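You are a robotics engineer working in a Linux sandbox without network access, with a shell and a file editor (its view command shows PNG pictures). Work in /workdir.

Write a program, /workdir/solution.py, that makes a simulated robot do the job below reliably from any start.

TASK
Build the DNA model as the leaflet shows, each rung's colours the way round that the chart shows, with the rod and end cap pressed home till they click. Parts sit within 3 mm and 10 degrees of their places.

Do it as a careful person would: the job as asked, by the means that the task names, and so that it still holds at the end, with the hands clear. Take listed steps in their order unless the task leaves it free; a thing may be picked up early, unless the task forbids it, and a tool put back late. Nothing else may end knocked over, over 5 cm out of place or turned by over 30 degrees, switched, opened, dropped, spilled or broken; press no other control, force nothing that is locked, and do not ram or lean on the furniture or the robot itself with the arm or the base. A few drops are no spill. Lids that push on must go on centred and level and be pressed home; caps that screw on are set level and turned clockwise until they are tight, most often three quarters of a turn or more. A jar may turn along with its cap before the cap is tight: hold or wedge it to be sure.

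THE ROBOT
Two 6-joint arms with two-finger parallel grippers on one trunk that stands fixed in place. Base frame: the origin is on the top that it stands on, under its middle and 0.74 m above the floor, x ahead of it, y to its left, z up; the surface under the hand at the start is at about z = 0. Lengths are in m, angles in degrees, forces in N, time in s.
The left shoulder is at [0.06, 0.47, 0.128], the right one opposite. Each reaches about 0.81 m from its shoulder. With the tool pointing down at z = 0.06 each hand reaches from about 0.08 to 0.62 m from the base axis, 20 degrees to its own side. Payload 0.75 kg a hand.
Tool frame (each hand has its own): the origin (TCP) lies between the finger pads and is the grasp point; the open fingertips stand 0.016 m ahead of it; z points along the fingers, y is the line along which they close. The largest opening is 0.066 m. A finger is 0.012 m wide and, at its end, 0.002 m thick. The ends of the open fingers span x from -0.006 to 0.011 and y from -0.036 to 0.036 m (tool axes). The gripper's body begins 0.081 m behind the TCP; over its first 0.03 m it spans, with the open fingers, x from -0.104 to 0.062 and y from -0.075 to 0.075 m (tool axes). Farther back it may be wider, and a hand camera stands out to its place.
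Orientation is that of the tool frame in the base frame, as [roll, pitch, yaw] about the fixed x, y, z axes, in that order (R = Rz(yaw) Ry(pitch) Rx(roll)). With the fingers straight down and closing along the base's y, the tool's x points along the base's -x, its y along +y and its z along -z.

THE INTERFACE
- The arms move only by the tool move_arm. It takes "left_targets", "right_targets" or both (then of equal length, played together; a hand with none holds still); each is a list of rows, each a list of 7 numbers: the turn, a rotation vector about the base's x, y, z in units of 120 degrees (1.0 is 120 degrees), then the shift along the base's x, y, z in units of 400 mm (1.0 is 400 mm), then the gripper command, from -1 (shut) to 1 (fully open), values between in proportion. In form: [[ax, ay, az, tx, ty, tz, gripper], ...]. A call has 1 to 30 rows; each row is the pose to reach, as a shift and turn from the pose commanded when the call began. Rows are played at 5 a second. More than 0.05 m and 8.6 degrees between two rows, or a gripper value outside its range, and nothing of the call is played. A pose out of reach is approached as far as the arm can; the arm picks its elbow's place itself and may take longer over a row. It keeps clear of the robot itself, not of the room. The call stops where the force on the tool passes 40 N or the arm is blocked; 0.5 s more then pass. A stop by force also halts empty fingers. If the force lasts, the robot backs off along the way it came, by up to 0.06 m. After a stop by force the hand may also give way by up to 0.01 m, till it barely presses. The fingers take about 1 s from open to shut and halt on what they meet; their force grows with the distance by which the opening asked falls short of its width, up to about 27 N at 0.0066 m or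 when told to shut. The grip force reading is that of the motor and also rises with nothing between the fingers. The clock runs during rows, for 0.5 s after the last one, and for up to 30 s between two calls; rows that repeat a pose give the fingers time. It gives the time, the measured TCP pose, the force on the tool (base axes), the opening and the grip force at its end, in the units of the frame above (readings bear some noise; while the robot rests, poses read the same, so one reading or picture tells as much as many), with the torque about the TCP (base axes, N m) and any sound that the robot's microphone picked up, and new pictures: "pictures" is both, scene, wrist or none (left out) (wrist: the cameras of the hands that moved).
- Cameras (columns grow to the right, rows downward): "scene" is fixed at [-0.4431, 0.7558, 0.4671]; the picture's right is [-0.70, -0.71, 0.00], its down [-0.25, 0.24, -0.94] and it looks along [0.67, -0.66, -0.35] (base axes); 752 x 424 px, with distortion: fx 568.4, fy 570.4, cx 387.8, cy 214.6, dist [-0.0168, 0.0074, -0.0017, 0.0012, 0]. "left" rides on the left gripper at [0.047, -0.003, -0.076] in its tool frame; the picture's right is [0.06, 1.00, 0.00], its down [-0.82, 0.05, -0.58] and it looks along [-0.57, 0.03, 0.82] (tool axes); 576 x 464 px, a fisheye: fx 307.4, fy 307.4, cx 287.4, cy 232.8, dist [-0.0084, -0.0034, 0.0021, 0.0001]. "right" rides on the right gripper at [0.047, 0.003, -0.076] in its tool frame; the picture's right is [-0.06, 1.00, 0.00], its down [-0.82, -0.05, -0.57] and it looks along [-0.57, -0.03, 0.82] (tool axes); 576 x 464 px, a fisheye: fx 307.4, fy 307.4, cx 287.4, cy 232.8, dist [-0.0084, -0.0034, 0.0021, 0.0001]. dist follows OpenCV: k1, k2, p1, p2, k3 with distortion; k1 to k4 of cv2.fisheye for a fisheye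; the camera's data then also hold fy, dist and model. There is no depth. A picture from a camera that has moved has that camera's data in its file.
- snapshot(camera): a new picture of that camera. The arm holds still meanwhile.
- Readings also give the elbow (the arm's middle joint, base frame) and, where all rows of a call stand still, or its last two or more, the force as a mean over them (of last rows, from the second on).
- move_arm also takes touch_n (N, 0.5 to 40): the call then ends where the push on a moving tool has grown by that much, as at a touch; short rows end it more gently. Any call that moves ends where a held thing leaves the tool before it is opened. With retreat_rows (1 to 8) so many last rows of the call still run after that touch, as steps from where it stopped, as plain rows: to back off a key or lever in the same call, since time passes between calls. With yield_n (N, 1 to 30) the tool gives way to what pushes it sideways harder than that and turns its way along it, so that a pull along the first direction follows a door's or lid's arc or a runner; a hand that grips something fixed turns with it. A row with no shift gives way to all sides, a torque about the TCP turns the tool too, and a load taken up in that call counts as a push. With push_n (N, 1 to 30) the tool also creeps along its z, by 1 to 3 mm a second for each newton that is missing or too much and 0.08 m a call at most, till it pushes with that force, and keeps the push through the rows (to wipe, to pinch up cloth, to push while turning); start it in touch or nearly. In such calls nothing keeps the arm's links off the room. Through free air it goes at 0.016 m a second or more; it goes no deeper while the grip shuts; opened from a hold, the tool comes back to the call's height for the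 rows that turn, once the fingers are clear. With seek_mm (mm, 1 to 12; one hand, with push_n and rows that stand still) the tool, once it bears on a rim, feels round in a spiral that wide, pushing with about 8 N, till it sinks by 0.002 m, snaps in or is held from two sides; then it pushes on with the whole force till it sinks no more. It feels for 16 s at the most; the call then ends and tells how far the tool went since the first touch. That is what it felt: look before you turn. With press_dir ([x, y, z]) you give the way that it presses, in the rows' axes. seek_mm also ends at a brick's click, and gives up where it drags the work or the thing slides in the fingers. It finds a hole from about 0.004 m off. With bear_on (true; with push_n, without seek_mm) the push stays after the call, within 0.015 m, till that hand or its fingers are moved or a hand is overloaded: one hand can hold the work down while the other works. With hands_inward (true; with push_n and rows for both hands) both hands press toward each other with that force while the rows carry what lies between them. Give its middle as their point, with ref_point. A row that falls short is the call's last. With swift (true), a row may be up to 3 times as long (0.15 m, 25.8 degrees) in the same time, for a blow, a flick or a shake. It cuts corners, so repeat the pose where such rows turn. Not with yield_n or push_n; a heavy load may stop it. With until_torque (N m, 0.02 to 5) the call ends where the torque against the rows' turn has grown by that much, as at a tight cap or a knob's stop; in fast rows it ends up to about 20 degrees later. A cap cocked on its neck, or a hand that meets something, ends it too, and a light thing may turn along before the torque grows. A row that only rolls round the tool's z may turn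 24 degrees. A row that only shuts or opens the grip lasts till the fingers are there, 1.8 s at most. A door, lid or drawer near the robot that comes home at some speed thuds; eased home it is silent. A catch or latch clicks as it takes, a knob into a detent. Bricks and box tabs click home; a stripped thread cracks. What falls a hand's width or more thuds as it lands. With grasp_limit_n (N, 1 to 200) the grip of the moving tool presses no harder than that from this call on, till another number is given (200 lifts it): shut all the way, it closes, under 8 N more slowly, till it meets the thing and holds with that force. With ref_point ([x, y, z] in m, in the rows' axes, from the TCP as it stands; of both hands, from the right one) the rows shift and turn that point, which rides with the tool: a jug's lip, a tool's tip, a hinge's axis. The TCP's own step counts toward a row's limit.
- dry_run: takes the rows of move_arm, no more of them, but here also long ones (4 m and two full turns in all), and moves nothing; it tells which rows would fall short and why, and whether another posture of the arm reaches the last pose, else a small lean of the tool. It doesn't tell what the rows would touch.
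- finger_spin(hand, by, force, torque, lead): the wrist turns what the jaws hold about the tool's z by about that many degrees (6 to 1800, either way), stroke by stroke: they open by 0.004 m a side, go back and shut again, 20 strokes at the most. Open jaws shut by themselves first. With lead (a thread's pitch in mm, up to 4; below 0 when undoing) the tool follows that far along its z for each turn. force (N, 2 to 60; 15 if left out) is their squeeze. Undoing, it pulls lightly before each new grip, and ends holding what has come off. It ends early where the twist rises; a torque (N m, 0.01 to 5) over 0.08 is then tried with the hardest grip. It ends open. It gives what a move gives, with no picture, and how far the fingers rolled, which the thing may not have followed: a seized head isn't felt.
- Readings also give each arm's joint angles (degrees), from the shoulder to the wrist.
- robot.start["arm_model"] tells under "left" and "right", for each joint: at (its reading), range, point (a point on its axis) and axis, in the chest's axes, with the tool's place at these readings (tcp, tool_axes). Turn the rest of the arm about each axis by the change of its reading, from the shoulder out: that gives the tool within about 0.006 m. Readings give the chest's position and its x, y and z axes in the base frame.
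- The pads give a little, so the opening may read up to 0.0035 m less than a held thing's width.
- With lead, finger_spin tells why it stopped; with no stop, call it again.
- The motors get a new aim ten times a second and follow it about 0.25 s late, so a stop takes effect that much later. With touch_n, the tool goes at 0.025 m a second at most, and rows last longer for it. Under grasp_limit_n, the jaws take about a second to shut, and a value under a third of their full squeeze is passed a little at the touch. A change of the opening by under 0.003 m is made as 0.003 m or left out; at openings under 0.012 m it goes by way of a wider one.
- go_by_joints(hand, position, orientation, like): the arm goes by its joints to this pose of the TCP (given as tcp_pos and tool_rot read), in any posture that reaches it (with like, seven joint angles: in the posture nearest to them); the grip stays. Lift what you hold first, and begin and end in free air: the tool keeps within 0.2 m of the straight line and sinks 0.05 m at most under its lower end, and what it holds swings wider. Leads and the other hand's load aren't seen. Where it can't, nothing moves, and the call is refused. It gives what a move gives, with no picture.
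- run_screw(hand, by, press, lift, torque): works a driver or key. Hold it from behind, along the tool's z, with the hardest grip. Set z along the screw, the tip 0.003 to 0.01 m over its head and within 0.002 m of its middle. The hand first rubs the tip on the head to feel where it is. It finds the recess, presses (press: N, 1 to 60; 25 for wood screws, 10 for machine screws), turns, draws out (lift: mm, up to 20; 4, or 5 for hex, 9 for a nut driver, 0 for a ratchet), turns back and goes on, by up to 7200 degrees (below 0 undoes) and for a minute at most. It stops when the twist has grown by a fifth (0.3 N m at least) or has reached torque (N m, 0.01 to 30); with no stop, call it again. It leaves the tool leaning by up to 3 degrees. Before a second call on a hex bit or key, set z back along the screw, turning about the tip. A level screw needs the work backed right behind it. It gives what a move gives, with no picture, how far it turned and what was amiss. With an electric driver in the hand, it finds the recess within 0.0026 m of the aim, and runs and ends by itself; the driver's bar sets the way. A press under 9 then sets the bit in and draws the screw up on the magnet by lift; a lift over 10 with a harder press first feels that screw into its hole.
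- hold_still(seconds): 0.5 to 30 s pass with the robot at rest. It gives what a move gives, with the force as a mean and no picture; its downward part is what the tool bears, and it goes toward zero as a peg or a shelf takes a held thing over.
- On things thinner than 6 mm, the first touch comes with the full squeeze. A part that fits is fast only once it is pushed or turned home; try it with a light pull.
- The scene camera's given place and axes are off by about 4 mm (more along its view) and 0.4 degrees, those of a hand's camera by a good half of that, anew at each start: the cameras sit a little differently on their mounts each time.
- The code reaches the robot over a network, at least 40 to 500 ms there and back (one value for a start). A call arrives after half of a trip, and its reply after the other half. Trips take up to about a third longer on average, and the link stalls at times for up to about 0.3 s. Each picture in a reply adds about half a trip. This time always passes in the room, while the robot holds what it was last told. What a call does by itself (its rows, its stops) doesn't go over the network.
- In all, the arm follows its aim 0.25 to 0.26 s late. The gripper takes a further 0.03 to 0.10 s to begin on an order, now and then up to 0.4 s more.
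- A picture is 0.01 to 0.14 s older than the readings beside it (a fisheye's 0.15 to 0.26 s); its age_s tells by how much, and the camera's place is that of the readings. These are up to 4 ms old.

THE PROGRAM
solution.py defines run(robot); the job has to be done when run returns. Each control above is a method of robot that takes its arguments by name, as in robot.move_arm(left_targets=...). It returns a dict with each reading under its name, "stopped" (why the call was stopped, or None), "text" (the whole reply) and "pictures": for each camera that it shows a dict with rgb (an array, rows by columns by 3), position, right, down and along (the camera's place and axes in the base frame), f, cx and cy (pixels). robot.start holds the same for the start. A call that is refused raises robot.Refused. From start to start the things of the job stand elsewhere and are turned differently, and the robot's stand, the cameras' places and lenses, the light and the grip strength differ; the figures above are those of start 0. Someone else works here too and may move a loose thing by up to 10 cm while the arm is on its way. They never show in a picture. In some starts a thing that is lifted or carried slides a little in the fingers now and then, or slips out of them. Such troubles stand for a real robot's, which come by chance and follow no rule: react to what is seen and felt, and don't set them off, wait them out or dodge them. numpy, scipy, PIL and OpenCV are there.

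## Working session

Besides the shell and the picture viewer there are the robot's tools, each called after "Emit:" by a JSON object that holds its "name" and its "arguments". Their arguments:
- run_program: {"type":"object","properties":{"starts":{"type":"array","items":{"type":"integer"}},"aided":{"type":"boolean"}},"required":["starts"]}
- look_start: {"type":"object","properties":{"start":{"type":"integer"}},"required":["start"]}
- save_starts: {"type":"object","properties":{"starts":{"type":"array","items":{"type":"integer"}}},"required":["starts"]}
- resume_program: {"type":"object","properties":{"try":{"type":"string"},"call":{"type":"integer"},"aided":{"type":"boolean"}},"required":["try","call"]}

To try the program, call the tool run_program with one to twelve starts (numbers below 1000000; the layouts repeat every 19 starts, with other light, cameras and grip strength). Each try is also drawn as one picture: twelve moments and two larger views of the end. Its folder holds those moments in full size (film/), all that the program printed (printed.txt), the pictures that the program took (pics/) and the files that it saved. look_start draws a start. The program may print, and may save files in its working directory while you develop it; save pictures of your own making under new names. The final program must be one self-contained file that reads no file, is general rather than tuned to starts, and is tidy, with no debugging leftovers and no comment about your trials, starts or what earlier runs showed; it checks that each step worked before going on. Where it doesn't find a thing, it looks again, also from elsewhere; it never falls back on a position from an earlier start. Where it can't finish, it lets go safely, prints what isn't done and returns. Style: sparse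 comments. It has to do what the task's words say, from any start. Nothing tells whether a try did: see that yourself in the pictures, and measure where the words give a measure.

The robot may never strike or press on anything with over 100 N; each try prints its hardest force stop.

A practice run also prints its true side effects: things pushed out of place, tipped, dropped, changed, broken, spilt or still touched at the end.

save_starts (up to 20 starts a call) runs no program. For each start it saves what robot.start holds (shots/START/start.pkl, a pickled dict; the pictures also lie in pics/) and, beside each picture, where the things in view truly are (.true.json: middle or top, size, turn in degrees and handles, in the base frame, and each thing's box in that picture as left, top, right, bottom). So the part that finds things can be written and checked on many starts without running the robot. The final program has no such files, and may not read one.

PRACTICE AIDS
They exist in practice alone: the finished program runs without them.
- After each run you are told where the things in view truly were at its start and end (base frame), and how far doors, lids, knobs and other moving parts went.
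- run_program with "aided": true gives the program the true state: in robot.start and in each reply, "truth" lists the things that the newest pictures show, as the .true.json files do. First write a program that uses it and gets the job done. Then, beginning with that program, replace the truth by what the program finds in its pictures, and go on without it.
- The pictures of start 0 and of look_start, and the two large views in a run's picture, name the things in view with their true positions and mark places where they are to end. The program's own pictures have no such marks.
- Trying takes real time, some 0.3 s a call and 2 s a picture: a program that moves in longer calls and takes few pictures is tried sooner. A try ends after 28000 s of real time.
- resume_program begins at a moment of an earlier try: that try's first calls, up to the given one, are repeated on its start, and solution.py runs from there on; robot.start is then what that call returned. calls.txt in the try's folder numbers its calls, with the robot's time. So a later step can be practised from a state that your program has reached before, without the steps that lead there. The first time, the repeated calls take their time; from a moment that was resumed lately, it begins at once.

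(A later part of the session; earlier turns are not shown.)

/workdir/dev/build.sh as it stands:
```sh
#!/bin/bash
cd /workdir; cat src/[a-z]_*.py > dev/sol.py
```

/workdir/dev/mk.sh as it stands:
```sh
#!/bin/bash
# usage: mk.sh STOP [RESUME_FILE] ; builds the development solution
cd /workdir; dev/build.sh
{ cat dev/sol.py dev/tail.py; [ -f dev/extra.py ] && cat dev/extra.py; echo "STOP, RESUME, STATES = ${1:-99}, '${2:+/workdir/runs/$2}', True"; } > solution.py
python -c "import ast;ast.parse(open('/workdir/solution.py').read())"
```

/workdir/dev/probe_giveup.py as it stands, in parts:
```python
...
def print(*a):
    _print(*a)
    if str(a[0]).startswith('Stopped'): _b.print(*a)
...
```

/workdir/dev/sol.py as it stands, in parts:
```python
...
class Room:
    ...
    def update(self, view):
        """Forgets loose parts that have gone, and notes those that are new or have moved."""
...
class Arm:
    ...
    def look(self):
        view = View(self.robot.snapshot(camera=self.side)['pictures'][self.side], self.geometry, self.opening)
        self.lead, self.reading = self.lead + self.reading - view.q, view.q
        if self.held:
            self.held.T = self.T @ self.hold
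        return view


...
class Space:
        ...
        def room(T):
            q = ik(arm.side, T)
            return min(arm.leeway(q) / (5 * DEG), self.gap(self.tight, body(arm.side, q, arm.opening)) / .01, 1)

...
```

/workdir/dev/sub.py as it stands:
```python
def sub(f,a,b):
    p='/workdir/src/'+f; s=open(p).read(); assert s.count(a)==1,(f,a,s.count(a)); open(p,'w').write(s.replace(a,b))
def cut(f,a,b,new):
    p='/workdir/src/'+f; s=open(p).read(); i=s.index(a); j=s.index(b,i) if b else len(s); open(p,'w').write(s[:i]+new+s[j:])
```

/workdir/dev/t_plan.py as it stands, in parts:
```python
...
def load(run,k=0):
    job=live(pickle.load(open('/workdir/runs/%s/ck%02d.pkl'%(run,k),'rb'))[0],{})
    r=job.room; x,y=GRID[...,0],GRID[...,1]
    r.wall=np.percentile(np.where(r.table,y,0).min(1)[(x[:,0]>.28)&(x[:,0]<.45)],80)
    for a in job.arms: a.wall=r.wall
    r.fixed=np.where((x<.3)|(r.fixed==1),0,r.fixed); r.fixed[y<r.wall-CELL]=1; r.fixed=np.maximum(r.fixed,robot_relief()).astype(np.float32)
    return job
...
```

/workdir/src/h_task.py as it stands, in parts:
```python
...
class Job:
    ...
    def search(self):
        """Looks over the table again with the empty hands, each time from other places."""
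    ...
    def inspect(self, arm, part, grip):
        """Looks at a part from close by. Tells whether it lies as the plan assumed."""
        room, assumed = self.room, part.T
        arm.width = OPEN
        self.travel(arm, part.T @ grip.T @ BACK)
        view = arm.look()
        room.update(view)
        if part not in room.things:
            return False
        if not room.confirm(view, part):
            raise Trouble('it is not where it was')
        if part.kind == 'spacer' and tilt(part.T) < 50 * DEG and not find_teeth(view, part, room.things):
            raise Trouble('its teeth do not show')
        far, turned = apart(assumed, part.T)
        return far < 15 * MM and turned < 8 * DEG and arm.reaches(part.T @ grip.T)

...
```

```bash
cd /workdir; cat > dev/q.py <<'E'
import pickle,sys,numpy as np
run='runs/053_start220'
for k in range(11):
    d,_,n=pickle.load(open(f'{run}/ck{k:02d}.pkl','rb'))
    print(k,n,[t['T'][:2,3].round(3).tolist() for t in d['room']['things'] if t['kind']=='yellow' and t['T'][2,3]<.03])
f=open(run+'/rec.pkl','rb'); n=0; last=None
while 1:
    try: name,kw,r=pickle.load(f)
    except EOFError: break
    if r.get('pictures') and 'truth' in r:
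        ys=[(t['centre'][:2],t['yaw']) for t in r['truth'] if t['name'].startswith('yellow') and abs(t['centre'][0]-.25)<.07 and abs(t['centre'][1]+.2)<.09]
        if ys and ys!=last: print(n,ys); last=ys
    n+=1
    if n>440: break
E
python3 dev/q.py
```

```text
0 50 [[0.452, 0.104], [0.43, -0.253], [0.417, -0.188], [0.28, -0.179], [0.225, -0.044], [0.431, -0.326]]
1 74 [[0.452, 0.104], [0.43, -0.253], [0.417, -0.188], [0.28, -0.179], [0.225, -0.044], [0.431, -0.326]]
2 102 [[0.452, 0.104], [0.43, -0.253], [0.417, -0.188], [0.28, -0.179], [0.225, -0.044], [0.431, -0.326]]
3 193 [[0.452, 0.104], [0.43, -0.253], [0.417, -0.188], [0.28, -0.179], [0.225, -0.044], [0.431, -0.326]]
4 237 [[0.452, 0.104], [0.43, -0.253], [0.417, -0.188], [0.28, -0.179], [0.225, -0.044], [0.431, -0.326]]
5 280 [[0.452, 0.104], [0.43, -0.253], [0.417, -0.188], [0.28, -0.179], [0.225, -0.044], [0.431, -0.326]]
6 306 [[0.452, 0.104], [0.43, -0.253], [0.417, -0.188], [0.28, -0.179], [0.431, -0.326]]
7 347 [[0.452, 0.104], [0.43, -0.253], [0.431, -0.326]]
8 391 [[0.43, -0.253], [0.431, -0.326]]
9 417 [[0.43, -0.253], [0.431, -0.326]]
10 582 [[0.434, -0.327], [0.235, -0.251]]
0 [([0.278, -0.174], 13.0)]
325 [([0.222, -0.201], 18.0)]
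438 [([0.23, -0.246], 44.0), ([0.209, -0.188], 88.0)]
```

```bash
cd /workdir; cat > dev/q.py <<'E'
import pickle,glob,numpy as np
tot=0
for run in sorted(glob.glob('runs/04[3-9]_*')+glob.glob('runs/05[0-3]_*')):
    cks=sorted(glob.glob(run+'/ck*.pkl'))
    if len(cks)<10: continue
    tot+=1
    s=''
    for c in cks:
        d,_,n=pickle.load(open(c,'rb'))
        s+='%d'%(len(d['room']['things'])-18) if len(d['room']['things'])>=18 else '-'*1 if len(d['room']['things'])==17 else '='
    if set(s)!={'0'}: print(run,s)
print(tot)
E
python3 dev/q.py; grep -c "   new " runs/05[23]_*/log.txt
```

```text
runs/043_start63 000------00000000
runs/043_start64 000000000-0000000
runs/044_start74 00000--------0000
runs/050_start83 0000----------000
runs/052_start98 0000000000----000
runs/053_start210 00000000--0000000
runs/053_start217 00000---000000000
runs/053_start220 0000000---0000000
54
runs/052_start204/log.txt:0
runs/052_start205/log.txt:0
runs/052_start206/log.txt:0
runs/052_start207/log.txt:0
runs/052_start208/log.txt:0
runs/052_start209/log.txt:1
runs/052_start94/log.txt:1
runs/052_start95/log.txt:2
runs/052_start96/log.txt:1
runs/052_start97/log.txt:1
runs/052_start98/log.txt:1
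runs/052_start99/log.txt:1
runs/053_start210/log.txt:1
runs/053_start211/log.txt:0
runs/053_start212/log.txt:1
runs/053_start213/log.txt:1
runs/053_start214/log.txt:1
runs/053_start215/log.txt:0
runs/053_start216/log.txt:0
runs/053_start217/log.txt:1
runs/053_start218/log.txt:0
runs/053_start219/log.txt:0
runs/053_start220/log.txt:1
runs/053_start221/log.txt:0
```

```bash
cd /workdir/dev; python3 - <<'E'
from sub import *
sub('h_task.py',"""        view = arm.look()
        room.update(view)
        if part not in room.things:
            return False
""","""        view, known = arm.look(), set(room.things)
        room.update(view)
        if any(not thing.fallen for thing in known ^ set(room.things)):
            if len(room.things) < len(known):
                self.search()
            return False
""")
E
cd ..; grep -n "def inspect" -A20 src/h_task.py; cat src/b_parts.py | sed -n 1,100p
```

```text
138:    def inspect(self, arm, part, grip):
139-        """Looks at a part from close by. Tells whether it lies as the plan assumed."""
140-        room, assumed = self.room, part.T
141-        arm.width = OPEN
142-        self.travel(arm, part.T @ grip.T @ BACK)
143-        view, known = arm.look(), set(room.things)
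144-        room.update(view)
145-        if any(not thing.fallen for thing in known ^ set(room.things)):
146-            if len(room.things) < len(known):
147-                self.search()
148-            return False
149-        if not room.confirm(view, part):
150-            raise Trouble('it is not where it was')
151-        if part.kind == 'spacer' and tilt(part.T) < 50 * DEG and not find_teeth(view, part, room.things):
152-            raise Trouble('its teeth do not show')
153-        far, turned = apart(assumed, part.T)
154-        return far < 15 * MM and turned < 8 * DEG and arm.reaches(part.T @ grip.T)
155-
156-    @staticmethod
157-    def close_on(arm, part, grip):
158-        tool = part.T @ grip.T


# ---------------------------------------------------------------- the parts

# The chart, lowest rung first: its kind, and where its red or yellow end points on the foot.
CHART = [('red', 0), ('red', 216), ('yellow', 72), ('yellow', 288), ('yellow', 324), ('red', 180),
         ('yellow', 216), ('red', 72), ('red', 108), ('yellow', 144), ('yellow', 0), ('red', 36)]
PAIRS = {'red': 'green', 'yellow': 'blue'}
LOOSE = dict(red=6, yellow=6, spacer=1, cap=1)

# Colours relative to the table's.
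TINT = dict(red=(.88, .24, .25), green=(.22, .58, .33), blue=(.22, .36, .95), yellow=(1.08, .87, .15),
            hub=(.62, .64, .78), hole=(.1, .1, .12), white=(1.1, 1.1, 1.2), dark=(.26, .27, .32),
            foot=(.32, .46, .63), orange=(1.1, .5, .18), steel=(.75, .77, .9), wood=(.85, .62, .42),
            slab=(.6, .43, .28), brass=(.9, .72, .3), card=(1.1, 1.1, 1.25), shade=(.17, .18, .21), bore=(.33, .12, .04))


def solids(*items):
    """Boxes (two corners), upright cylinders (radius, bottom, top) and balls (centre, radius), given in mm."""
    return [(form, np.array(size) * MM, tint) for form, size, tint in items]


def rung_shape(kind):
    shape = solids(('cylinder', (14, 0, 16), 'hub'), ('cylinder', (5.3, -.01, 16.01), 'hole'))
    for s, tint in ((1, kind), (-1, PAIRS[kind])):
        lo, hi = sorted((s * 11, s * 44))
        shape += solids(('box', (lo, -8.8, 1, hi, 8.8, 13.3), tint), ('ball', (s * 50, 0, 8, 8), 'white'),
                        ('ball', (s * 47.55, s * 15.5, 16, 6.9), 'dark'))
    return shape


SHAPES = dict(
    red=rung_shape('red'), yellow=rung_shape('yellow'),
    foot=solids(('box', (-75.3, -55.3, 0, 75.3, 55.3, 8), 'foot'), ('cylinder', (30, 8, 17.6), 'foot'),
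                ('cylinder', (14, 17.6, 28), 'foot'), ('cylinder', (4.5, 12, 28.01), 'hole'),
                ('box', (-39, -51.7, 8, 39, -41.5, 19.3), 'foot'), ('box', (-36, -48.8, 19.3, 36, -44.3, 19.31), 'hole')),
    spacer=solids(('cylinder', (5.3, -.01, 16.01), 'hole'), ('cylinder', (14, 0, 16), 'dark')),
    cap=solids(('cylinder', (5, -.01, 12), 'bore'), ('cylinder', (11.9, 0, 18), 'orange'),
               ('cylinder', (11, 18, 20.3), 'orange'), ('cylinder', (8.8, 20.3, 21.9), 'orange')),
    holder=solids(('box', (-75, -30, 0, 75, 30, 5), 'slab'), ('box', (-70, -25, 5, 70, 25, 26.3), 'wood'),
                  ('box', (-65, -4, 26.3, 9, 4, 34), 'wood')),
    plate=solids(('box', (-35, -1.5, 0, 35, 1.5, 34), 'card')),
    rod=solids(('cylinder', (3.9, 1, 18), 'brass'), ('cylinder', (5, 18, 243), 'steel')))
TEETH = solids(*[('box', (s * 10 - h, -h, 16, s * 10 + h, h, top), tint) for s in (1, -1)
                 for h, top, tint in ((2.7, 18.2, 'shade'), (1.4, 20, 'dark'))])
TEETH_TURN, GROOVE = 126 * DEG, solids(('box', (-13.8, -2.5, 16, 13.8, 2.5, 16.02), 'shade'))
ROUND, CLICKING, SWAYING = ('spacer', 'cap', 'rod'), ('rod', 'cap'), ('plate', 'rod')
IN_HOLDER = dict(plate=shift(-28 * MM, 0, 26 * MM), rod=shift(45 * MM, 0, 8 * MM))
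ON_FOOT = dict(plate=shift(0, -46.5 * MM, 11 * MM), rod=shift(z=12 * MM), spacer=turn(-36 * DEG) @ shift(z=30 * MM),
               cap=shift(z=243 * MM))
FIRST_RUNG, RISE, ROD_TOP = 46 * MM, 16 * MM, 255 * MM

# The ways a loose part can rest. A rung that is let go while it leans on one end or edge settles upright.
MIDDLE, UPRIGHT = np.array([0, 0, 9 * MM]), np.eye(4)
LYING, OVERTURNED = (shift(z=13 * MM) @ pose(R) @ shift(*-MIDDLE) for R in (ry(np.pi / 2), rx(np.pi)))
ON_EDGE = [shift(z=15.3 * MM) @ pose(ry(s * 8.4 * DEG) @ rx(s * 87 * DEG)) @ shift(*-MIDDLE) for s in (1, -1)]
LEANING = ([shift(z=18 * MM) @ pose(rx(s * 42 * DEG)) @ shift(*-MIDDLE) for s in (1, -1)]
           + [shift(s * .05, 0, .008) @ pose(ry(s * 50 * DEG)) @ shift(-s * .05, 0, -.008) for s in (1, -1)])


class Thing:
    """A thing and its pose. Of a fallen one only the place is known, and perhaps which way its top was laid."""

    def __init__(self, kind, T):
        self.kind, self.T, self.shape = kind, T, SHAPES[kind]
        self.fallen, self.laid = False, np.zeros(3)

    @property
    def p(self):
        return self.T[:3, 3]

    @property
    def middle(self):
        return move(self.T, MIDDLE)

    @property
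    def askew(self):
        return tilt(self.T) > 3 * DEG or self.p[2] > 4 * MM

    def move_to(self, T):
        """Takes a new pose, in which a round part keeps its spin to the nearest 15 degrees."""
        spin = round(yaw(inv(T) @ self.T) / (15 * DEG)) * 15 * DEG
        self.T = T @ turn(spin) if self.kind in ROUND else T

    def marks(self):
        """Rings of points within a loose part, each with its colour."""
        ends = [(self.kind, 28), (PAIRS[self.kind], -28)] if self.kind in PAIRS else [(self.shape[-1][2], 0)]
        return [(tint, move(self.T, (x * MM, 0, 2 * MM) + MIDDLE) + 6 * MM * CIRCLE) for tint, x in ends]

    def overlaps(self, other):
        """Whether both claim the same patch of colour."""
        gaps = (norm(P[0] - Q[0]) for (_, P), (_, Q) in zip(self.marks(), other.marks()))
        return other.kind == self.kind and min(gaps) < 16 * MM


def hit(form, size, eye, rays, up):
    """Distance along each ray to a solid, and how much the face that it meets is lit from above."""
    with np.errstate(all='ignore'):
        if form == 'ball':
            w = eye - size[:3]
```

```bash
cd /workdir; dev/mk.sh 99
```

```text
(no output)
```

Emit:
{"name": "run_program", "arguments": {"starts": [222,223,224,225,226,227,228,239,258,232,277,236], "aided": true}}

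```text
start 222: the program ran to its end; ended at 1040 s after 551 calls; force stops 0; side effects: none; picture: runs/055_start222/film.png
truly, at the start (base frame, m): model foot middle [0.248, -0.016, 0.017], turned 107.0 degrees; black spacer middle [0.311, 0.298, 0.01], turned 0.0 degrees; red and green rung middle [0.278, -0.243, 0.012], turned -179.0 degrees; red and green rung middle [0.403, 0.318, 0.012], turned 158.0 degrees; yellow and blue rung middle [0.172, 0.217, 0.012], turned -14.0 degrees; yellow and blue rung middle [0.445, -0.041, 0.012], turned 9.0 degrees; yellow and blue rung middle [0.437, -0.317, 0.012], turned 1.0 degrees; red and green rung middle [0.351, 0.155, 0.012], turned 106.0 degrees; yellow and blue rung middle [0.432, -0.139, 0.012], turned -176.0 degrees; red and green rung middle [0.197, 0.351, 0.012], turned -72.0 degrees; red and green rung middle [0.459, 0.122, 0.012], turned -126.0 degrees; yellow and blue rung middle [0.258, -0.161, 0.012], turned 159.0 degrees; yellow and blue rung middle [0.42, -0.234, 0.012], turned 22.0 degrees; red and green rung middle [0.199, -0.389, 0.012], turned 93.0 degrees; name plate middle [0.397, -0.406, 0.043], turned -4.0 degrees; centre rod middle [0.47, -0.411, 0.13], turned -94.0 degrees
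truly, at the end (base frame, m): model foot middle [0.249, -0.016, 0.017], turned 107.0 degrees; black spacer middle [0.248, -0.016, 0.04], turned -109.0 degrees; red and green rung middle [0.249, -0.016, 0.073], turned -37.0 degrees; red and green rung middle [0.249, -0.016, 0.233], turned 143.0 degrees; yellow and blue rung middle [0.248, -0.016, 0.105], turned 36.0 degrees; yellow and blue rung middle [0.249, -0.016, 0.201], turned -110.0 degrees; yellow and blue rung middle [0.249, -0.016, 0.217], turned 107.0 degrees; red and green rung middle [0.249, -0.016, 0.057], turned 107.0 degrees; yellow and blue rung middle [0.249, -0.016, 0.153], turned -37.0 degrees; red and green rung middle [0.249, -0.016, 0.169], turned 180.0 degrees; red and green rung middle [0.249, -0.016, 0.137], turned -72.0 degrees; yellow and blue rung middle [0.249, -0.016, 0.089], turned 179.0 degrees; yellow and blue rung middle [0.249, -0.016, 0.121], turned 72.0 degrees; red and green rung middle [0.249, -0.016, 0.185], turned -145.0 degrees; name plate middle [0.292, -0.003, 0.028], turned 108.0 degrees; end cap middle [0.249, -0.016, 0.254], turned 15.0 degrees
16 steps;

start 223: the program ran to its end; ended at 1000 s after 618 calls; force stops 0; side effects: none; picture: runs/055_start223/film.png
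truly, at the start (base frame, m): model foot middle [0.234, 0.02, 0.017], turned -90.0 degrees; black spacer middle [0.258, 0.504, 0.01], turned -61.0 degrees; red and green rung middle [0.244, -0.258, 0.012], turned 106.0 degrees; red and green rung middle [0.374, 0.315, 0.012], turned 1.0 degrees; yellow and blue rung middle [0.142, 0.249, 0.012], turned -23.0 degrees; yellow and blue rung middle [0.366, 0.168, 0.012], turned -173.0 degrees; yellow and blue rung middle [0.363, -0.295, 0.012], turned 1.0 degrees; red and green rung middle [0.199, 0.154, 0.012], turned -171.0 degrees; yellow and blue rung middle [0.366, -0.069, 0.012], turned -65.0 degrees; red and green rung middle [0.224, 0.374, 0.012], turned 85.0 degrees; red and green rung middle [0.3, 0.244, 0.012], turned 6.0 degrees; yellow and blue rung middle [0.199, -0.119, 0.012], turned -22.0 degrees; yellow and blue rung middle [0.382, -0.193, 0.012], turned -19.0 degrees; red and green rung middle [0.098, -0.307, 0.012], turned -70.0 degrees; name plate middle [0.304, -0.395, 0.043], turned 1.0 degrees; centre rod middle [0.377, -0.393, 0.13], turned -89.0 degrees
truly, at the end (base frame, m): model foot middle [0.234, 0.02, 0.017], turned -90.0 degrees; black spacer middle [0.234, 0.02, 0.04], turned -125.0 degrees; red and green rung middle [0.234, 0.02, 0.233], turned -53.0 degrees; red and green rung middle [0.234, 0.021, 0.185], turned 18.0 degrees; yellow and blue rung middle [0.234, 0.02, 0.121], turned -126.0 degrees; yellow and blue rung middle [0.234, 0.02, 0.105], turned -162.0 degrees; yellow and blue rung middle [0.234, 0.02, 0.201], turned 54.0 degrees; red and green rung middle [0.234, 0.02, 0.057], turned -89.0 degrees; yellow and blue rung middle [0.234, 0.02, 0.217], turned -90.0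 degrees; red and green rung middle [0.234, 0.02, 0.169], turned -17.0 degrees; red and green rung middle [0.234, 0.02, 0.137], turned 90.0 degrees; yellow and blue rung middle [0.234, 0.02, 0.089], turned -18.0 degrees; yellow and blue rung middle [0.234, 0.02, 0.153], turned 126.0 degrees; red and green rung middle [0.234, 0.02, 0.073], turned 127.0 degrees; name plate middle [0.189, 0.02, 0.028], turned -90.0 degrees; end cap middle [0.234, 0.02, 0.254], turned 164.0 degrees
16 steps; ['110:spacer:it is not in sight']

start 224: the program ran to its end; ended at 994 s after 540 calls; force stops 0; side effects: none; picture: runs/055_start224/film.png
truly, at the start (base frame, m): model foot middle [0.173, 0.015, 0.017], turned -111.0 degrees; black spacer middle [0.131, 0.354, 0.01], turned 152.0 degrees; red and green rung middle [0.04, -0.18, 0.012], turned 160.0 degrees; red and green rung middle [0.426, 0.403, 0.012], turned -74.0 degrees; yellow and blue rung middle [0.347, 0.019, 0.012], turned -162.0 degrees; yellow and blue rung middle [0.274, 0.198, 0.012], turned -67.0 degrees; yellow and blue rung middle [0.399, -0.293, 0.012], turned -7.0 degrees; red and green rung middle [0.394, 0.265, 0.012], turned 157.0 degrees; yellow and blue rung middle [0.382, -0.107, 0.012], turned 17.0 degrees; red and green rung middle [0.04, 0.234, 0.012], turned -142.0 degrees; red and green rung middle [0.251, 0.495, 0.012], turned 1.0 degrees; yellow and blue rung middle [0.242, -0.161, 0.012], turned -162.0 degrees; yellow and blue rung middle [0.392, -0.215, 0.012], turned -2.0 degrees; red and green rung middle [0.175, -0.344, 0.012], turned -92.0 degrees; name plate middle [0.322, -0.385, 0.043], turned -7.0 degrees; centre rod middle [0.394, -0.394, 0.13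], turned -97.0 degrees
truly, at the end (base frame, m): model foot middle [0.173, 0.015, 0.017], turned -111.0 degrees; black spacer middle [0.173, 0.014, 0.04], turned -147.0 degrees; red and green rung middle [0.172, 0.014, 0.073], turned 105.0 degrees; red and green rung middle [0.173, 0.014, 0.057], turned -111.0 degrees; yellow and blue rung middle [0.173, 0.015, 0.105], turned 177.0 degrees; yellow and blue rung middle [0.173, 0.014, 0.121], turned -147.0 degrees; yellow and blue rung middle [0.173, 0.015, 0.201], turned 33.0 degrees; red and green rung middle [0.173, 0.015, 0.185], turned -3.0 degrees; yellow and blue rung middle [0.173, 0.015, 0.217], turned -111.0 degrees; red and green rung middle [0.173, 0.015, 0.169], turned -38.0 degrees; red and green rung middle [0.173, 0.015, 0.137], turned 70.0 degrees; yellow and blue rung middle [0.172, 0.015, 0.089], turned -39.0 degrees; yellow and blue rung middle [0.173, 0.014, 0.153], turned 106.0 degrees; red and green rung middle [0.173, 0.015, 0.233], turned -74.0 degrees; name plate middle [0.131, 0.03, 0.028], turned -111.0 degrees; end cap middle [0.173, 0.015, 0.254], turned -10.0 degrees
16 steps;

start 225: the program ran to its end; ended at 1114 s after 673 calls; force stops 0; side effects: none; picture: runs/055_start225/film.png
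truly, at the start (base frame, m): model foot middle [0.195, 0.036, 0.017], turned -88.0 degrees; black spacer middle [0.167, 0.207, 0.01], turned -168.0 degrees; red and green rung middle [0.256, -0.496, 0.012], turned 149.0 degrees; red and green rung middle [0.398, 0.356, 0.012], turned 29.0 degrees; yellow and blue rung middle [0.265, 0.494, 0.012], turned -180.0 degrees; yellow and blue rung middle [0.374, 0.154, 0.012], turned 152.0 degrees; yellow and blue rung middle [0.392, -0.253, 0.012], turned 25.0 degrees; red and green rung middle [0.045, 0.262, 0.012], turned 0.0 degrees; yellow and blue rung middle [0.41, 0.016, 0.012], turned -73.0 degrees; red and green rung middle [0.407, 0.461, 0.012], turned -20.0 degrees; red and green rung middle [0.404, 0.248, 0.012], turned 0.0 degrees; yellow and blue rung middle [0.221, -0.114, 0.012], turned -158.0 degrees; yellow and blue rung middle [0.359, -0.121, 0.012], turned -46.0 degrees; red and green rung middle [0.245, -0.258, 0.012], turned -145.0 degrees; name plate middle [0.301, -0.358, 0.043], turned 0.0 degrees; centre rod middle [0.374, -0.358, 0.13], turned -90.0 degrees
truly, at the end (base frame, m): model foot middle [0.195, 0.036, 0.017], turned -88.0 degrees; black spacer middle [0.195, 0.035, 0.04], turned 57.0 degrees; red and green rung middle [0.194, 0.036, 0.233], turned -52.0 degrees; red and green rung middle [0.195, 0.036, 0.169], turned -15.0 degrees; yellow and blue rung middle [0.194, 0.035, 0.089], turned -16.0 degrees; yellow and blue rung middle [0.194, 0.035, 0.121], turned -123.0 degrees; yellow and blue rung middle [0.195, 0.036, 0.201], turned 57.0 degrees; red and green rung middle [0.195, 0.035, 0.057], turned -87.0 degrees; yellow and blue rung middle [0.194, 0.036, 0.153], turned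 129.0 degrees; red and green rung middle [0.195, 0.036, 0.185], turned 21.0 degrees; red and green rung middle [0.194, 0.035, 0.137], turned 93.0 degrees; yellow and blue rung middle [0.195, 0.035, 0.105], turned -160.0 degrees; yellow and blue rung middle [0.195, 0.036, 0.217], turned -88.0 degrees; red and green rung middle [0.195, 0.035, 0.073], turned 128.0 degrees; name plate middle [0.149, 0.034, 0.028], turned -88.0 degrees; end cap middle [0.195, 0.036, 0.254], turned -4.0 degrees
16 steps;

start 226: the simulator could not run this start; take another

start 227: the program ran to its end; ended at 1122 s after 554 calls; force stops 0; side effects: none; picture: runs/055_start227/film.png
truly, at the start (base frame, m): model foot middle [0.256, -0.023, 0.017], turned 107.0 degrees; black spacer middle [0.367, 0.467, 0.01], turned -45.0 degrees; red and green rung middle [0.271, -0.254, 0.012], turned -172.0 degrees; red and green rung middle [0.145, 0.168, 0.012], turned 173.0 degrees; yellow and blue rung middle [0.292, 0.202, 0.012], turned -25.0 degrees; yellow and blue rung middle [0.377, 0.365, 0.012], turned 175.0 degrees; yellow and blue rung middle [0.427, -0.306, 0.012], turned -127.0 degrees; red and green rung middle [0.279, 0.115, 0.012], turned 3.0 degrees; yellow and blue rung middle [0.42, -0.193, 0.012], turned 177.0 degrees; red and green rung middle [0.202, 0.4, 0.012], turned -145.0 degrees; red and green rung middle [0.421, 0.15, 0.012], turned 112.0 degrees; yellow and blue rung middle [0.278, -0.154, 0.012], turned 179.0 degrees; yellow and blue rung middle [0.42, -0.114, 0.012], turned -166.0 degrees; red and green rung middle [0.282, -0.35, 0.012], turned 8.0 degrees; name plate middle [0.265, -0.451, 0.043], turned -25.0 degrees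; centre rod middle [0.331, -0.482, 0.13], turned -115.0 degrees
truly, at the end (base frame, m): model foot middle [0.256, -0.023, 0.017], turned 107.0 degrees; black spacer middle [0.257, -0.024, 0.04], turned -109.0 degrees; red and green rung middle [0.256, -0.024, 0.169], turned 179.0 degrees; red and green rung middle [0.256, -0.024, 0.137], turned -73.0 degrees; yellow and blue rung middle [0.256, -0.024, 0.105], turned 36.0 degrees; yellow and blue rung middle [0.256, -0.024, 0.121], turned 71.0 degrees; yellow and blue rung middle [0.256, -0.023, 0.201], turned -109.0 degrees; red and green rung middle [0.257, -0.024, 0.073], turned -36.0 degrees; yellow and blue rung middle [0.257, -0.023, 0.153], turned -37.0 degrees; red and green rung middle [0.256, -0.023, 0.185], turned -145.0 degrees; red and green rung middle [0.257, -0.024, 0.057], turned 107.0 degrees; yellow and blue rung middle [0.256, -0.024, 0.089], turned -180.0 degrees; yellow and blue rung middle [0.256, -0.023, 0.217], turned 107.0 degrees; red and green rung middle [0.256, -0.023, 0.233], turned 143.0 degrees; name plate middle [0.301, -0.01, 0.028], turned -73.0 degrees; centre rod middle [0.256, -0.023, 0.134], turned -27.0 degrees
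16 steps; ['251:yellow:stopped in row 3 (left hand): the held thing left the tool; the comman']

start 228: the program ran to its end; ended at 1059 s after 621 calls; force stops 0; side effects: none; picture: runs/055_start228/film.png
truly, at the start (base frame, m): model foot middle [0.131, -0.013, 0.017], turned 101.0 degrees; black spacer middle [0.362, 0.131, 0.01], turned -149.0 degrees; red and green rung middle [0.141, -0.232, 0.012], turned -167.0 degrees; red and green rung middle [0.349, 0.361, 0.012], turned -85.0 degrees; yellow and blue rung middle [0.152, 0.183, 0.012], turned 5.0 degrees; yellow and blue rung middle [0.317, 0.044, 0.012], turned -9.0 degrees; yellow and blue rung middle [0.34, -0.511, 0.012], turned -34.0 degrees; red and green rung middle [0.179, 0.115, 0.012], turned 3.0 degrees; yellow and blue rung middle [0.303, -0.082, 0.012], turned -58.0 degrees; red and green rung middle [0.202, 0.267, 0.012], turned -1.0 degrees; red and green rung middle [0.324, 0.19, 0.012], turned 0.0 degrees; yellow and blue rung middle [0.116, -0.151, 0.012], turned -2.0 degrees; yellow and blue rung middle [0.314, -0.206, 0.012], turned 166.0 degrees; red and green rung middle [0.029, -0.345, 0.012], turned 2.0 degrees; name plate middle [0.238, -0.363, 0.043], turned -13.0 degrees; centre rod middle [0.309, -0.38, 0.13], turned -103.0 degrees
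truly, at the end (base frame, m): model foot middle [0.131, -0.013, 0.017], turned 101.0 degrees; black spacer middle [0.131, -0.013, 0.04], turned -114.0 degrees; red and green rung middle [0.131, -0.013, 0.073], turned -44.0 degrees; red and green rung middle [0.131, -0.013, 0.185], turned -151.0 degrees; yellow and blue rung middle [0.131, -0.013, 0.105], turned 28.0 degrees; yellow and blue rung middle [0.131, -0.013, 0.201], turned -115.0 degrees; yellow and blue rung middle [0.131, -0.013, 0.217], turned 102.0 degrees; red and green rung middle [0.131, -0.013, 0.057], turned 101.0 degrees; yellow and blue rung middle [0.131, -0.013, 0.121], turned 65.0 degrees; red and green rung middle [0.131, -0.013, 0.169], turned 173.0 degrees; red and green rung middle [0.131, -0.013, 0.137], turned -79.0 degrees; yellow and blue rung middle [0.131, -0.013, 0.089], turned 172.0 degrees; yellow and blue rung middle [0.131, -0.013, 0.153], turned -43.0 degrees; red and green rung middle [0.131, -0.013, 0.233], turned 137.0 degrees; name plate middle [0.176, -0.004, 0.028], turned -79.0 degrees; end cap middle [0.131, -0.013, 0.254], turned 178.0 degrees
16 steps;

start 239: the program ran to its end; ended at 1313 s after 745 calls; force stops 0; side effects: none; picture: runs/055_start239/film.png
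truly, at the start (base frame, m): model foot middle [0.44, -0.051, 0.017], turned -84.0 degrees; black spacer middle [0.255, 0.352, 0.01], turned -116.0 degrees; red and green rung middle [0.244, -0.268, 0.012], turned -163.0 degrees; red and green rung middle [0.143, 0.295, 0.012], turned 118.0 degrees; yellow and blue rung middle [0.222, -0.04, 0.012], turned 27.0 degrees; yellow and blue rung middle [0.448, 0.11, 0.012], turned -8.0 degrees; yellow and blue rung middle [0.431, -0.32, 0.012], turned 4.0 degrees; red and green rung middle [0.227, 0.086, 0.012], turned -105.0 degrees; yellow and blue rung middle [0.416, -0.182, 0.012], turned 179.0 degrees; red and green rung middle [0.434, 0.432, 0.012], turned -65.0 degrees; red and green rung middle [0.302, 0.237, 0.012], turned -22.0 degrees; yellow and blue rung middle [0.278, -0.174, 0.012], turned 13.0 degrees; yellow and blue rung middle [0.429, -0.247, 0.012], turned -1.0 degrees; red and green rung middle [0.274, -0.422, 0.012], turned -77.0 degrees; name plate middle [0.386, -0.43, 0.043], turned 15.0 degrees; centre rod middle [0.456, -0.411, 0.13], turned -75.0 degrees
truly, at the end (base frame, m): model foot middle [0.44, -0.051, 0.017], turned -84.0 degrees; black spacer middle [0.44, -0.051, 0.04], turned -119.0 degrees; red and green rung middle [0.441, -0.051, 0.169], turned -12.0 degrees; red and green rung middle [0.441, -0.051, 0.185], turned 23.0 degrees; yellow and blue rung middle [0.441, -0.051, 0.089], turned -13.0 degrees; yellow and blue rung middle [0.441, -0.051, 0.121], turned -120.0 degrees; yellow and blue rung middle [0.44, -0.051, 0.217], turned -84.0 degrees; red and green rung middle [0.441, -0.051, 0.057], turned -83.0 degrees; yellow and blue rung middle [0.441, -0.051, 0.105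], turned -157.0 degrees; red and green rung middle [0.44, -0.051, 0.233], turned -48.0 degrees; red and green rung middle [0.441, -0.051, 0.073], turned 132.0 degrees; yellow and blue rung middle [0.441, -0.051, 0.153], turned 132.0 degrees; yellow and blue rung middle [0.44, -0.051, 0.201], turned 60.0 degrees; red and green rung middle [0.44, -0.051, 0.137], turned 96.0 degrees; name plate middle [0.393, -0.055, 0.028], turned 96.0 degrees; end cap middle [0.44, -0.051, 0.254], turned 26.0 degrees
16 steps;

start 258: the program ran to its end; ended at 1587 s after 974 calls; force stops 0; side effects: none; picture: runs/055_start258/film.png
truly, at the start (base frame, m): model foot middle [0.44, -0.051, 0.017], turned -84.0 degrees; black spacer middle [0.255, 0.352, 0.01], turned -116.0 degrees; red and green rung middle [0.244, -0.268, 0.012], turned -163.0 degrees; red and green rung middle [0.143, 0.295, 0.012], turned 118.0 degrees; yellow and blue rung middle [0.222, -0.04, 0.012], turned 27.0 degrees; yellow and blue rung middle [0.448, 0.11, 0.012], turned -8.0 degrees; yellow and blue rung middle [0.431, -0.32, 0.012], turned 4.0 degrees; red and green rung middle [0.227, 0.086, 0.012], turned -105.0 degrees; yellow and blue rung middle [0.416, -0.182, 0.012], turned 179.0 degrees; red and green rung middle [0.434, 0.432, 0.012], turned -65.0 degrees; red and green rung middle [0.302, 0.237, 0.012], turned -22.0 degrees; yellow and blue rung middle [0.278, -0.174, 0.012], turned 13.0 degrees; yellow and blue rung middle [0.429, -0.247, 0.012], turned -1.0 degrees; red and green rung middle [0.274, -0.422, 0.012], turned -77.0 degrees; name plate middle [0.386, -0.43, 0.043], turned 15.0 degrees; centre rod middle [0.456, -0.411, 0.13], turned -75.0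 degrees
truly, at the end (base frame, m): model foot middle [0.44, -0.051, 0.017], turned -84.0 degrees; black spacer middle [0.44, -0.051, 0.04], turned -120.0 degrees; red and green rung middle [0.44, -0.051, 0.073], turned 132.0 degrees; red and green rung middle [0.44, -0.051, 0.185], turned 24.0 degrees; yellow and blue rung middle [0.44, -0.051, 0.089], turned -12.0 degrees; yellow and blue rung middle [0.44, -0.051, 0.105], turned -156.0 degrees; yellow and blue rung middle [0.44, -0.051, 0.201], turned 60.0 degrees; red and green rung middle [0.44, -0.051, 0.057], turned -85.0 degrees; yellow and blue rung middle [0.467, -0.182, 0.015], turned -174.0 degrees; red and green rung middle [0.434, 0.432, 0.012], turned -65.0 degrees; red and green rung middle [0.44, -0.051, 0.169], turned -12.0 degrees; yellow and blue rung middle [0.44, -0.051, 0.153], turned 131.0 degrees; yellow and blue rung middle [0.44, -0.051, 0.121], turned -120.0 degrees; red and green rung middle [0.44, -0.051, 0.137], turned 96.0 degrees; name plate middle [0.393, -0.056, 0.028], turned 96.0 degrees; centre rod middle [0.44, -0.051, 0.134], turned -4.0 degrees
13 steps; ['410:yellow:stopped in row 4 (right hand): the held thing left the tool; the comma', '697:yellow:stopped in row 2 (right hand): the held thing left the tool; the comma', '812:yellow:it is not in sight', '843:yellow:it is not in sight', '876:yellow:it is not in sight', '910:yellow:it is not in sight', '942:yellow:it is not in sight', '974:yellow:it is not in sight']

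start 232: the program ran to its end; ended at 932 s after 579 calls; force stops 0; side effects: none; picture: runs/055_start232/film.png
truly, at the start (base frame, m): model foot middle [0.421, 0.037, 0.017], turned -100.0 degrees; black spacer middle [0.203, 0.395, 0.01], turned -20.0 degrees; red and green rung middle [0.288, -0.196, 0.012], turned -85.0 degrees; red and green rung middle [0.388, 0.305, 0.012], turned -4.0 degrees; yellow and blue rung middle [0.421, 0.495, 0.012], turned -170.0 degrees; yellow and blue rung middle [0.432, 0.169, 0.012], turned -173.0 degrees; yellow and blue rung middle [0.323, -0.468, 0.012], turned 38.0 degrees; red and green rung middle [0.395, 0.39, 0.012], turned -159.0 degrees; yellow and blue rung middle [0.436, -0.116, 0.012], turned 179.0 degrees; red and green rung middle [0.147, 0.286, 0.012], turned 111.0 degrees; red and green rung middle [0.424, 0.24, 0.012], turned 0.0 degrees; yellow and blue rung middle [0.221, 0.016, 0.012], turned -118.0 degrees; yellow and blue rung middle [0.464, -0.206, 0.012], turned -4.0 degrees; red and green rung middle [0.2, -0.327, 0.012], turned -77.0 degrees; name plate middle [0.387, -0.342, 0.043], turned 34.0 degrees; centre rod middle [0.447, -0.301, 0.13], turned -56.0 degrees
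truly, at the end (base frame, m): model foot middle [0.421, 0.037, 0.017], turned -100.0 degrees; black spacer middle [0.421, 0.037, 0.04], turned -136.0 degrees; red and green rung middle [0.421, 0.037, 0.137], turned 81.0 degrees; red and green rung middle [0.421, 0.037, 0.233], turned -63.0 degrees; yellow and blue rung middle [0.421, 0.037, 0.201], turned 44.0 degrees; yellow and blue rung middle [0.422, 0.037, 0.105], turned -172.0 degrees; yellow and blue rung middle [0.421, 0.037, 0.217], turned -100.0 degrees; red and green rung middle [0.421, 0.037, 0.073], turned 116.0 degrees; yellow and blue rung middle [0.422, 0.037, 0.121], turned -136.0 degrees; red and green rung middle [0.421, 0.037, 0.057], turned -100.0 degrees; red and green rung middle [0.421, 0.037, 0.169], turned -28.0 degrees; yellow and blue rung middle [0.421, 0.037, 0.089], turned -29.0 degrees; yellow and blue rung middle [0.421, 0.037, 0.153], turned 116.0 degrees; red and green rung middle [0.421, 0.037, 0.185], turned 8.0 degrees; name plate middle [0.376, 0.046, 0.028], turned 80.0 degrees; end cap middle [0.421, 0.037, 0.254], turned -96.0 degrees
16 steps;

start 277: the program ran to its end; ended at 1165 s after 670 calls; force stops 0; side effects: none; picture: runs/055_start277/film.png
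truly, at the start (base frame, m): model foot middle [0.44, -0.051, 0.017], turned -84.0 degrees; black spacer middle [0.255, 0.352, 0.01], turned -116.0 degrees; red and green rung middle [0.244, -0.268, 0.012], turned -163.0 degrees; red and green rung middle [0.143, 0.295, 0.012], turned 118.0 degrees; yellow and blue rung middle [0.222, -0.04, 0.012], turned 27.0 degrees; yellow and blue rung middle [0.448, 0.11, 0.012], turned -8.0 degrees; yellow and blue rung middle [0.431, -0.32, 0.012], turned 5.0 degrees; red and green rung middle [0.227, 0.086, 0.012], turned -105.0 degrees; yellow and blue rung middle [0.416, -0.182, 0.012], turned 179.0 degrees; red and green rung middle [0.434, 0.432, 0.012], turned -65.0 degrees; red and green rung middle [0.302, 0.237, 0.012], turned -22.0 degrees; yellow and blue rung middle [0.278, -0.174, 0.012], turned 14.0 degrees; yellow and blue rung middle [0.429, -0.247, 0.012], turned -1.0 degrees; red and green rung middle [0.274, -0.422, 0.012], turned -77.0 degrees; name plate middle [0.386, -0.43, 0.043], turned 15.0 degrees; centre rod middle [0.456, -0.411, 0.13], turned -75.0 degrees
truly, at the end (base frame, m): model foot middle [0.44, -0.051, 0.017], turned -84.0 degrees; black spacer middle [0.44, -0.051, 0.04], turned -119.0 degrees; red and green rung middle [0.44, -0.051, 0.073], turned 134.0 degrees; red and green rung middle [0.44, -0.051, 0.185], turned 24.0 degrees; yellow and blue rung middle [0.44, -0.051, 0.089], turned -10.0 degrees; yellow and blue rung middle [0.44, -0.051, 0.121], turned -118.0 degrees; yellow and blue rung middle [0.44, -0.051, 0.217], turned -84.0 degrees; red and green rung middle [0.44, -0.051, 0.057], turned -83.0 degrees; yellow and blue rung middle [0.44, -0.051, 0.105], turned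 -153.0 degrees; red and green rung middle [0.44, -0.051, 0.233], turned -48.0 degrees; red and green rung middle [0.44, -0.051, 0.169], turned -12.0 degrees; yellow and blue rung middle [0.44, -0.051, 0.153], turned 132.0 degrees; yellow and blue rung middle [0.44, -0.051, 0.201], turned 59.0 degrees; red and green rung middle [0.44, -0.051, 0.137], turned 98.0 degrees; name plate middle [0.395, -0.056, 0.028], turned 96.0 degrees; end cap middle [0.44, -0.051, 0.254], turned 26.0 degrees
16 steps;

start 236: the program ran to its end; ended at 1271 s after 681 calls; force stops 0; side effects: none; picture: runs/055_start236/film.png
truly, at the start (base frame, m): model foot middle [0.333, -0.13, 0.017], turned -92.0 degrees; black spacer middle [0.338, 0.345, 0.01], turned 111.0 degrees; red and green rung middle [0.108, -0.185, 0.012], turned 97.0 degrees; red and green rung middle [0.428, 0.333, 0.012], turned -75.0 degrees; yellow and blue rung middle [0.22, 0.196, 0.012], turned 0.0 degrees; yellow and blue rung middle [0.406, 0.058, 0.012], turned -150.0 degrees; yellow and blue rung middle [0.404, -0.499, 0.012], turned 127.0 degrees; red and green rung middle [0.269, 0.098, 0.012], turned -9.0 degrees; yellow and blue rung middle [0.474, -0.135, 0.012], turned -107.0 degrees; red and green rung middle [0.117, 0.285, 0.012], turned 17.0 degrees; red and green rung middle [0.358, 0.205, 0.012], turned 20.0 degrees; yellow and blue rung middle [0.178, -0.051, 0.012], turned -90.0 degrees; yellow and blue rung middle [0.454, -0.254, 0.012], turned -2.0 degrees; red and green rung middle [0.245, -0.343, 0.012], turned -108.0 degrees; name plate middle [0.389, -0.387, 0.043], turned 1.0 degrees; centre rod middle [0.462, -0.386, 0.13], turned -89.0 degrees
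truly, at the end (base frame, m): model foot middle [0.333, -0.13, 0.017], turned -92.0 degrees; black spacer middle [0.333, -0.13, 0.04], turned 52.0 degrees; red and green rung middle [0.333, -0.13, 0.057], turned -93.0 degrees; red and green rung middle [0.333, -0.13, 0.233], turned -56.0 degrees; yellow and blue rung middle [0.333, -0.13, 0.217], turned -92.0 degrees; yellow and blue rung middle [0.332, -0.13, 0.089], turned -19.0 degrees; yellow and blue rung middle [0.332, -0.13, 0.105], turned -163.0 degrees; red and green rung middle [0.332, -0.13, 0.073], turned 123.0 degrees; yellow and blue rung middle [0.333, -0.13, 0.153], turned 125.0 degrees; red and green rung middle [0.333, -0.13, 0.185], turned 16.0 degrees; red and green rung middle [0.333, -0.13, 0.169], turned -20.0 degrees; yellow and blue rung middle [0.333, -0.13, 0.121], turned -128.0 degrees; yellow and blue rung middle [0.333, -0.13, 0.201], turned 52.0 degrees; red and green rung middle [0.333, -0.13, 0.137], turned 88.0 degrees; name plate middle [0.285, -0.128, 0.028], turned 88.0 degrees; centre rod middle [0.333, -0.13, 0.134], turned -46.0 degrees
16 steps;
```

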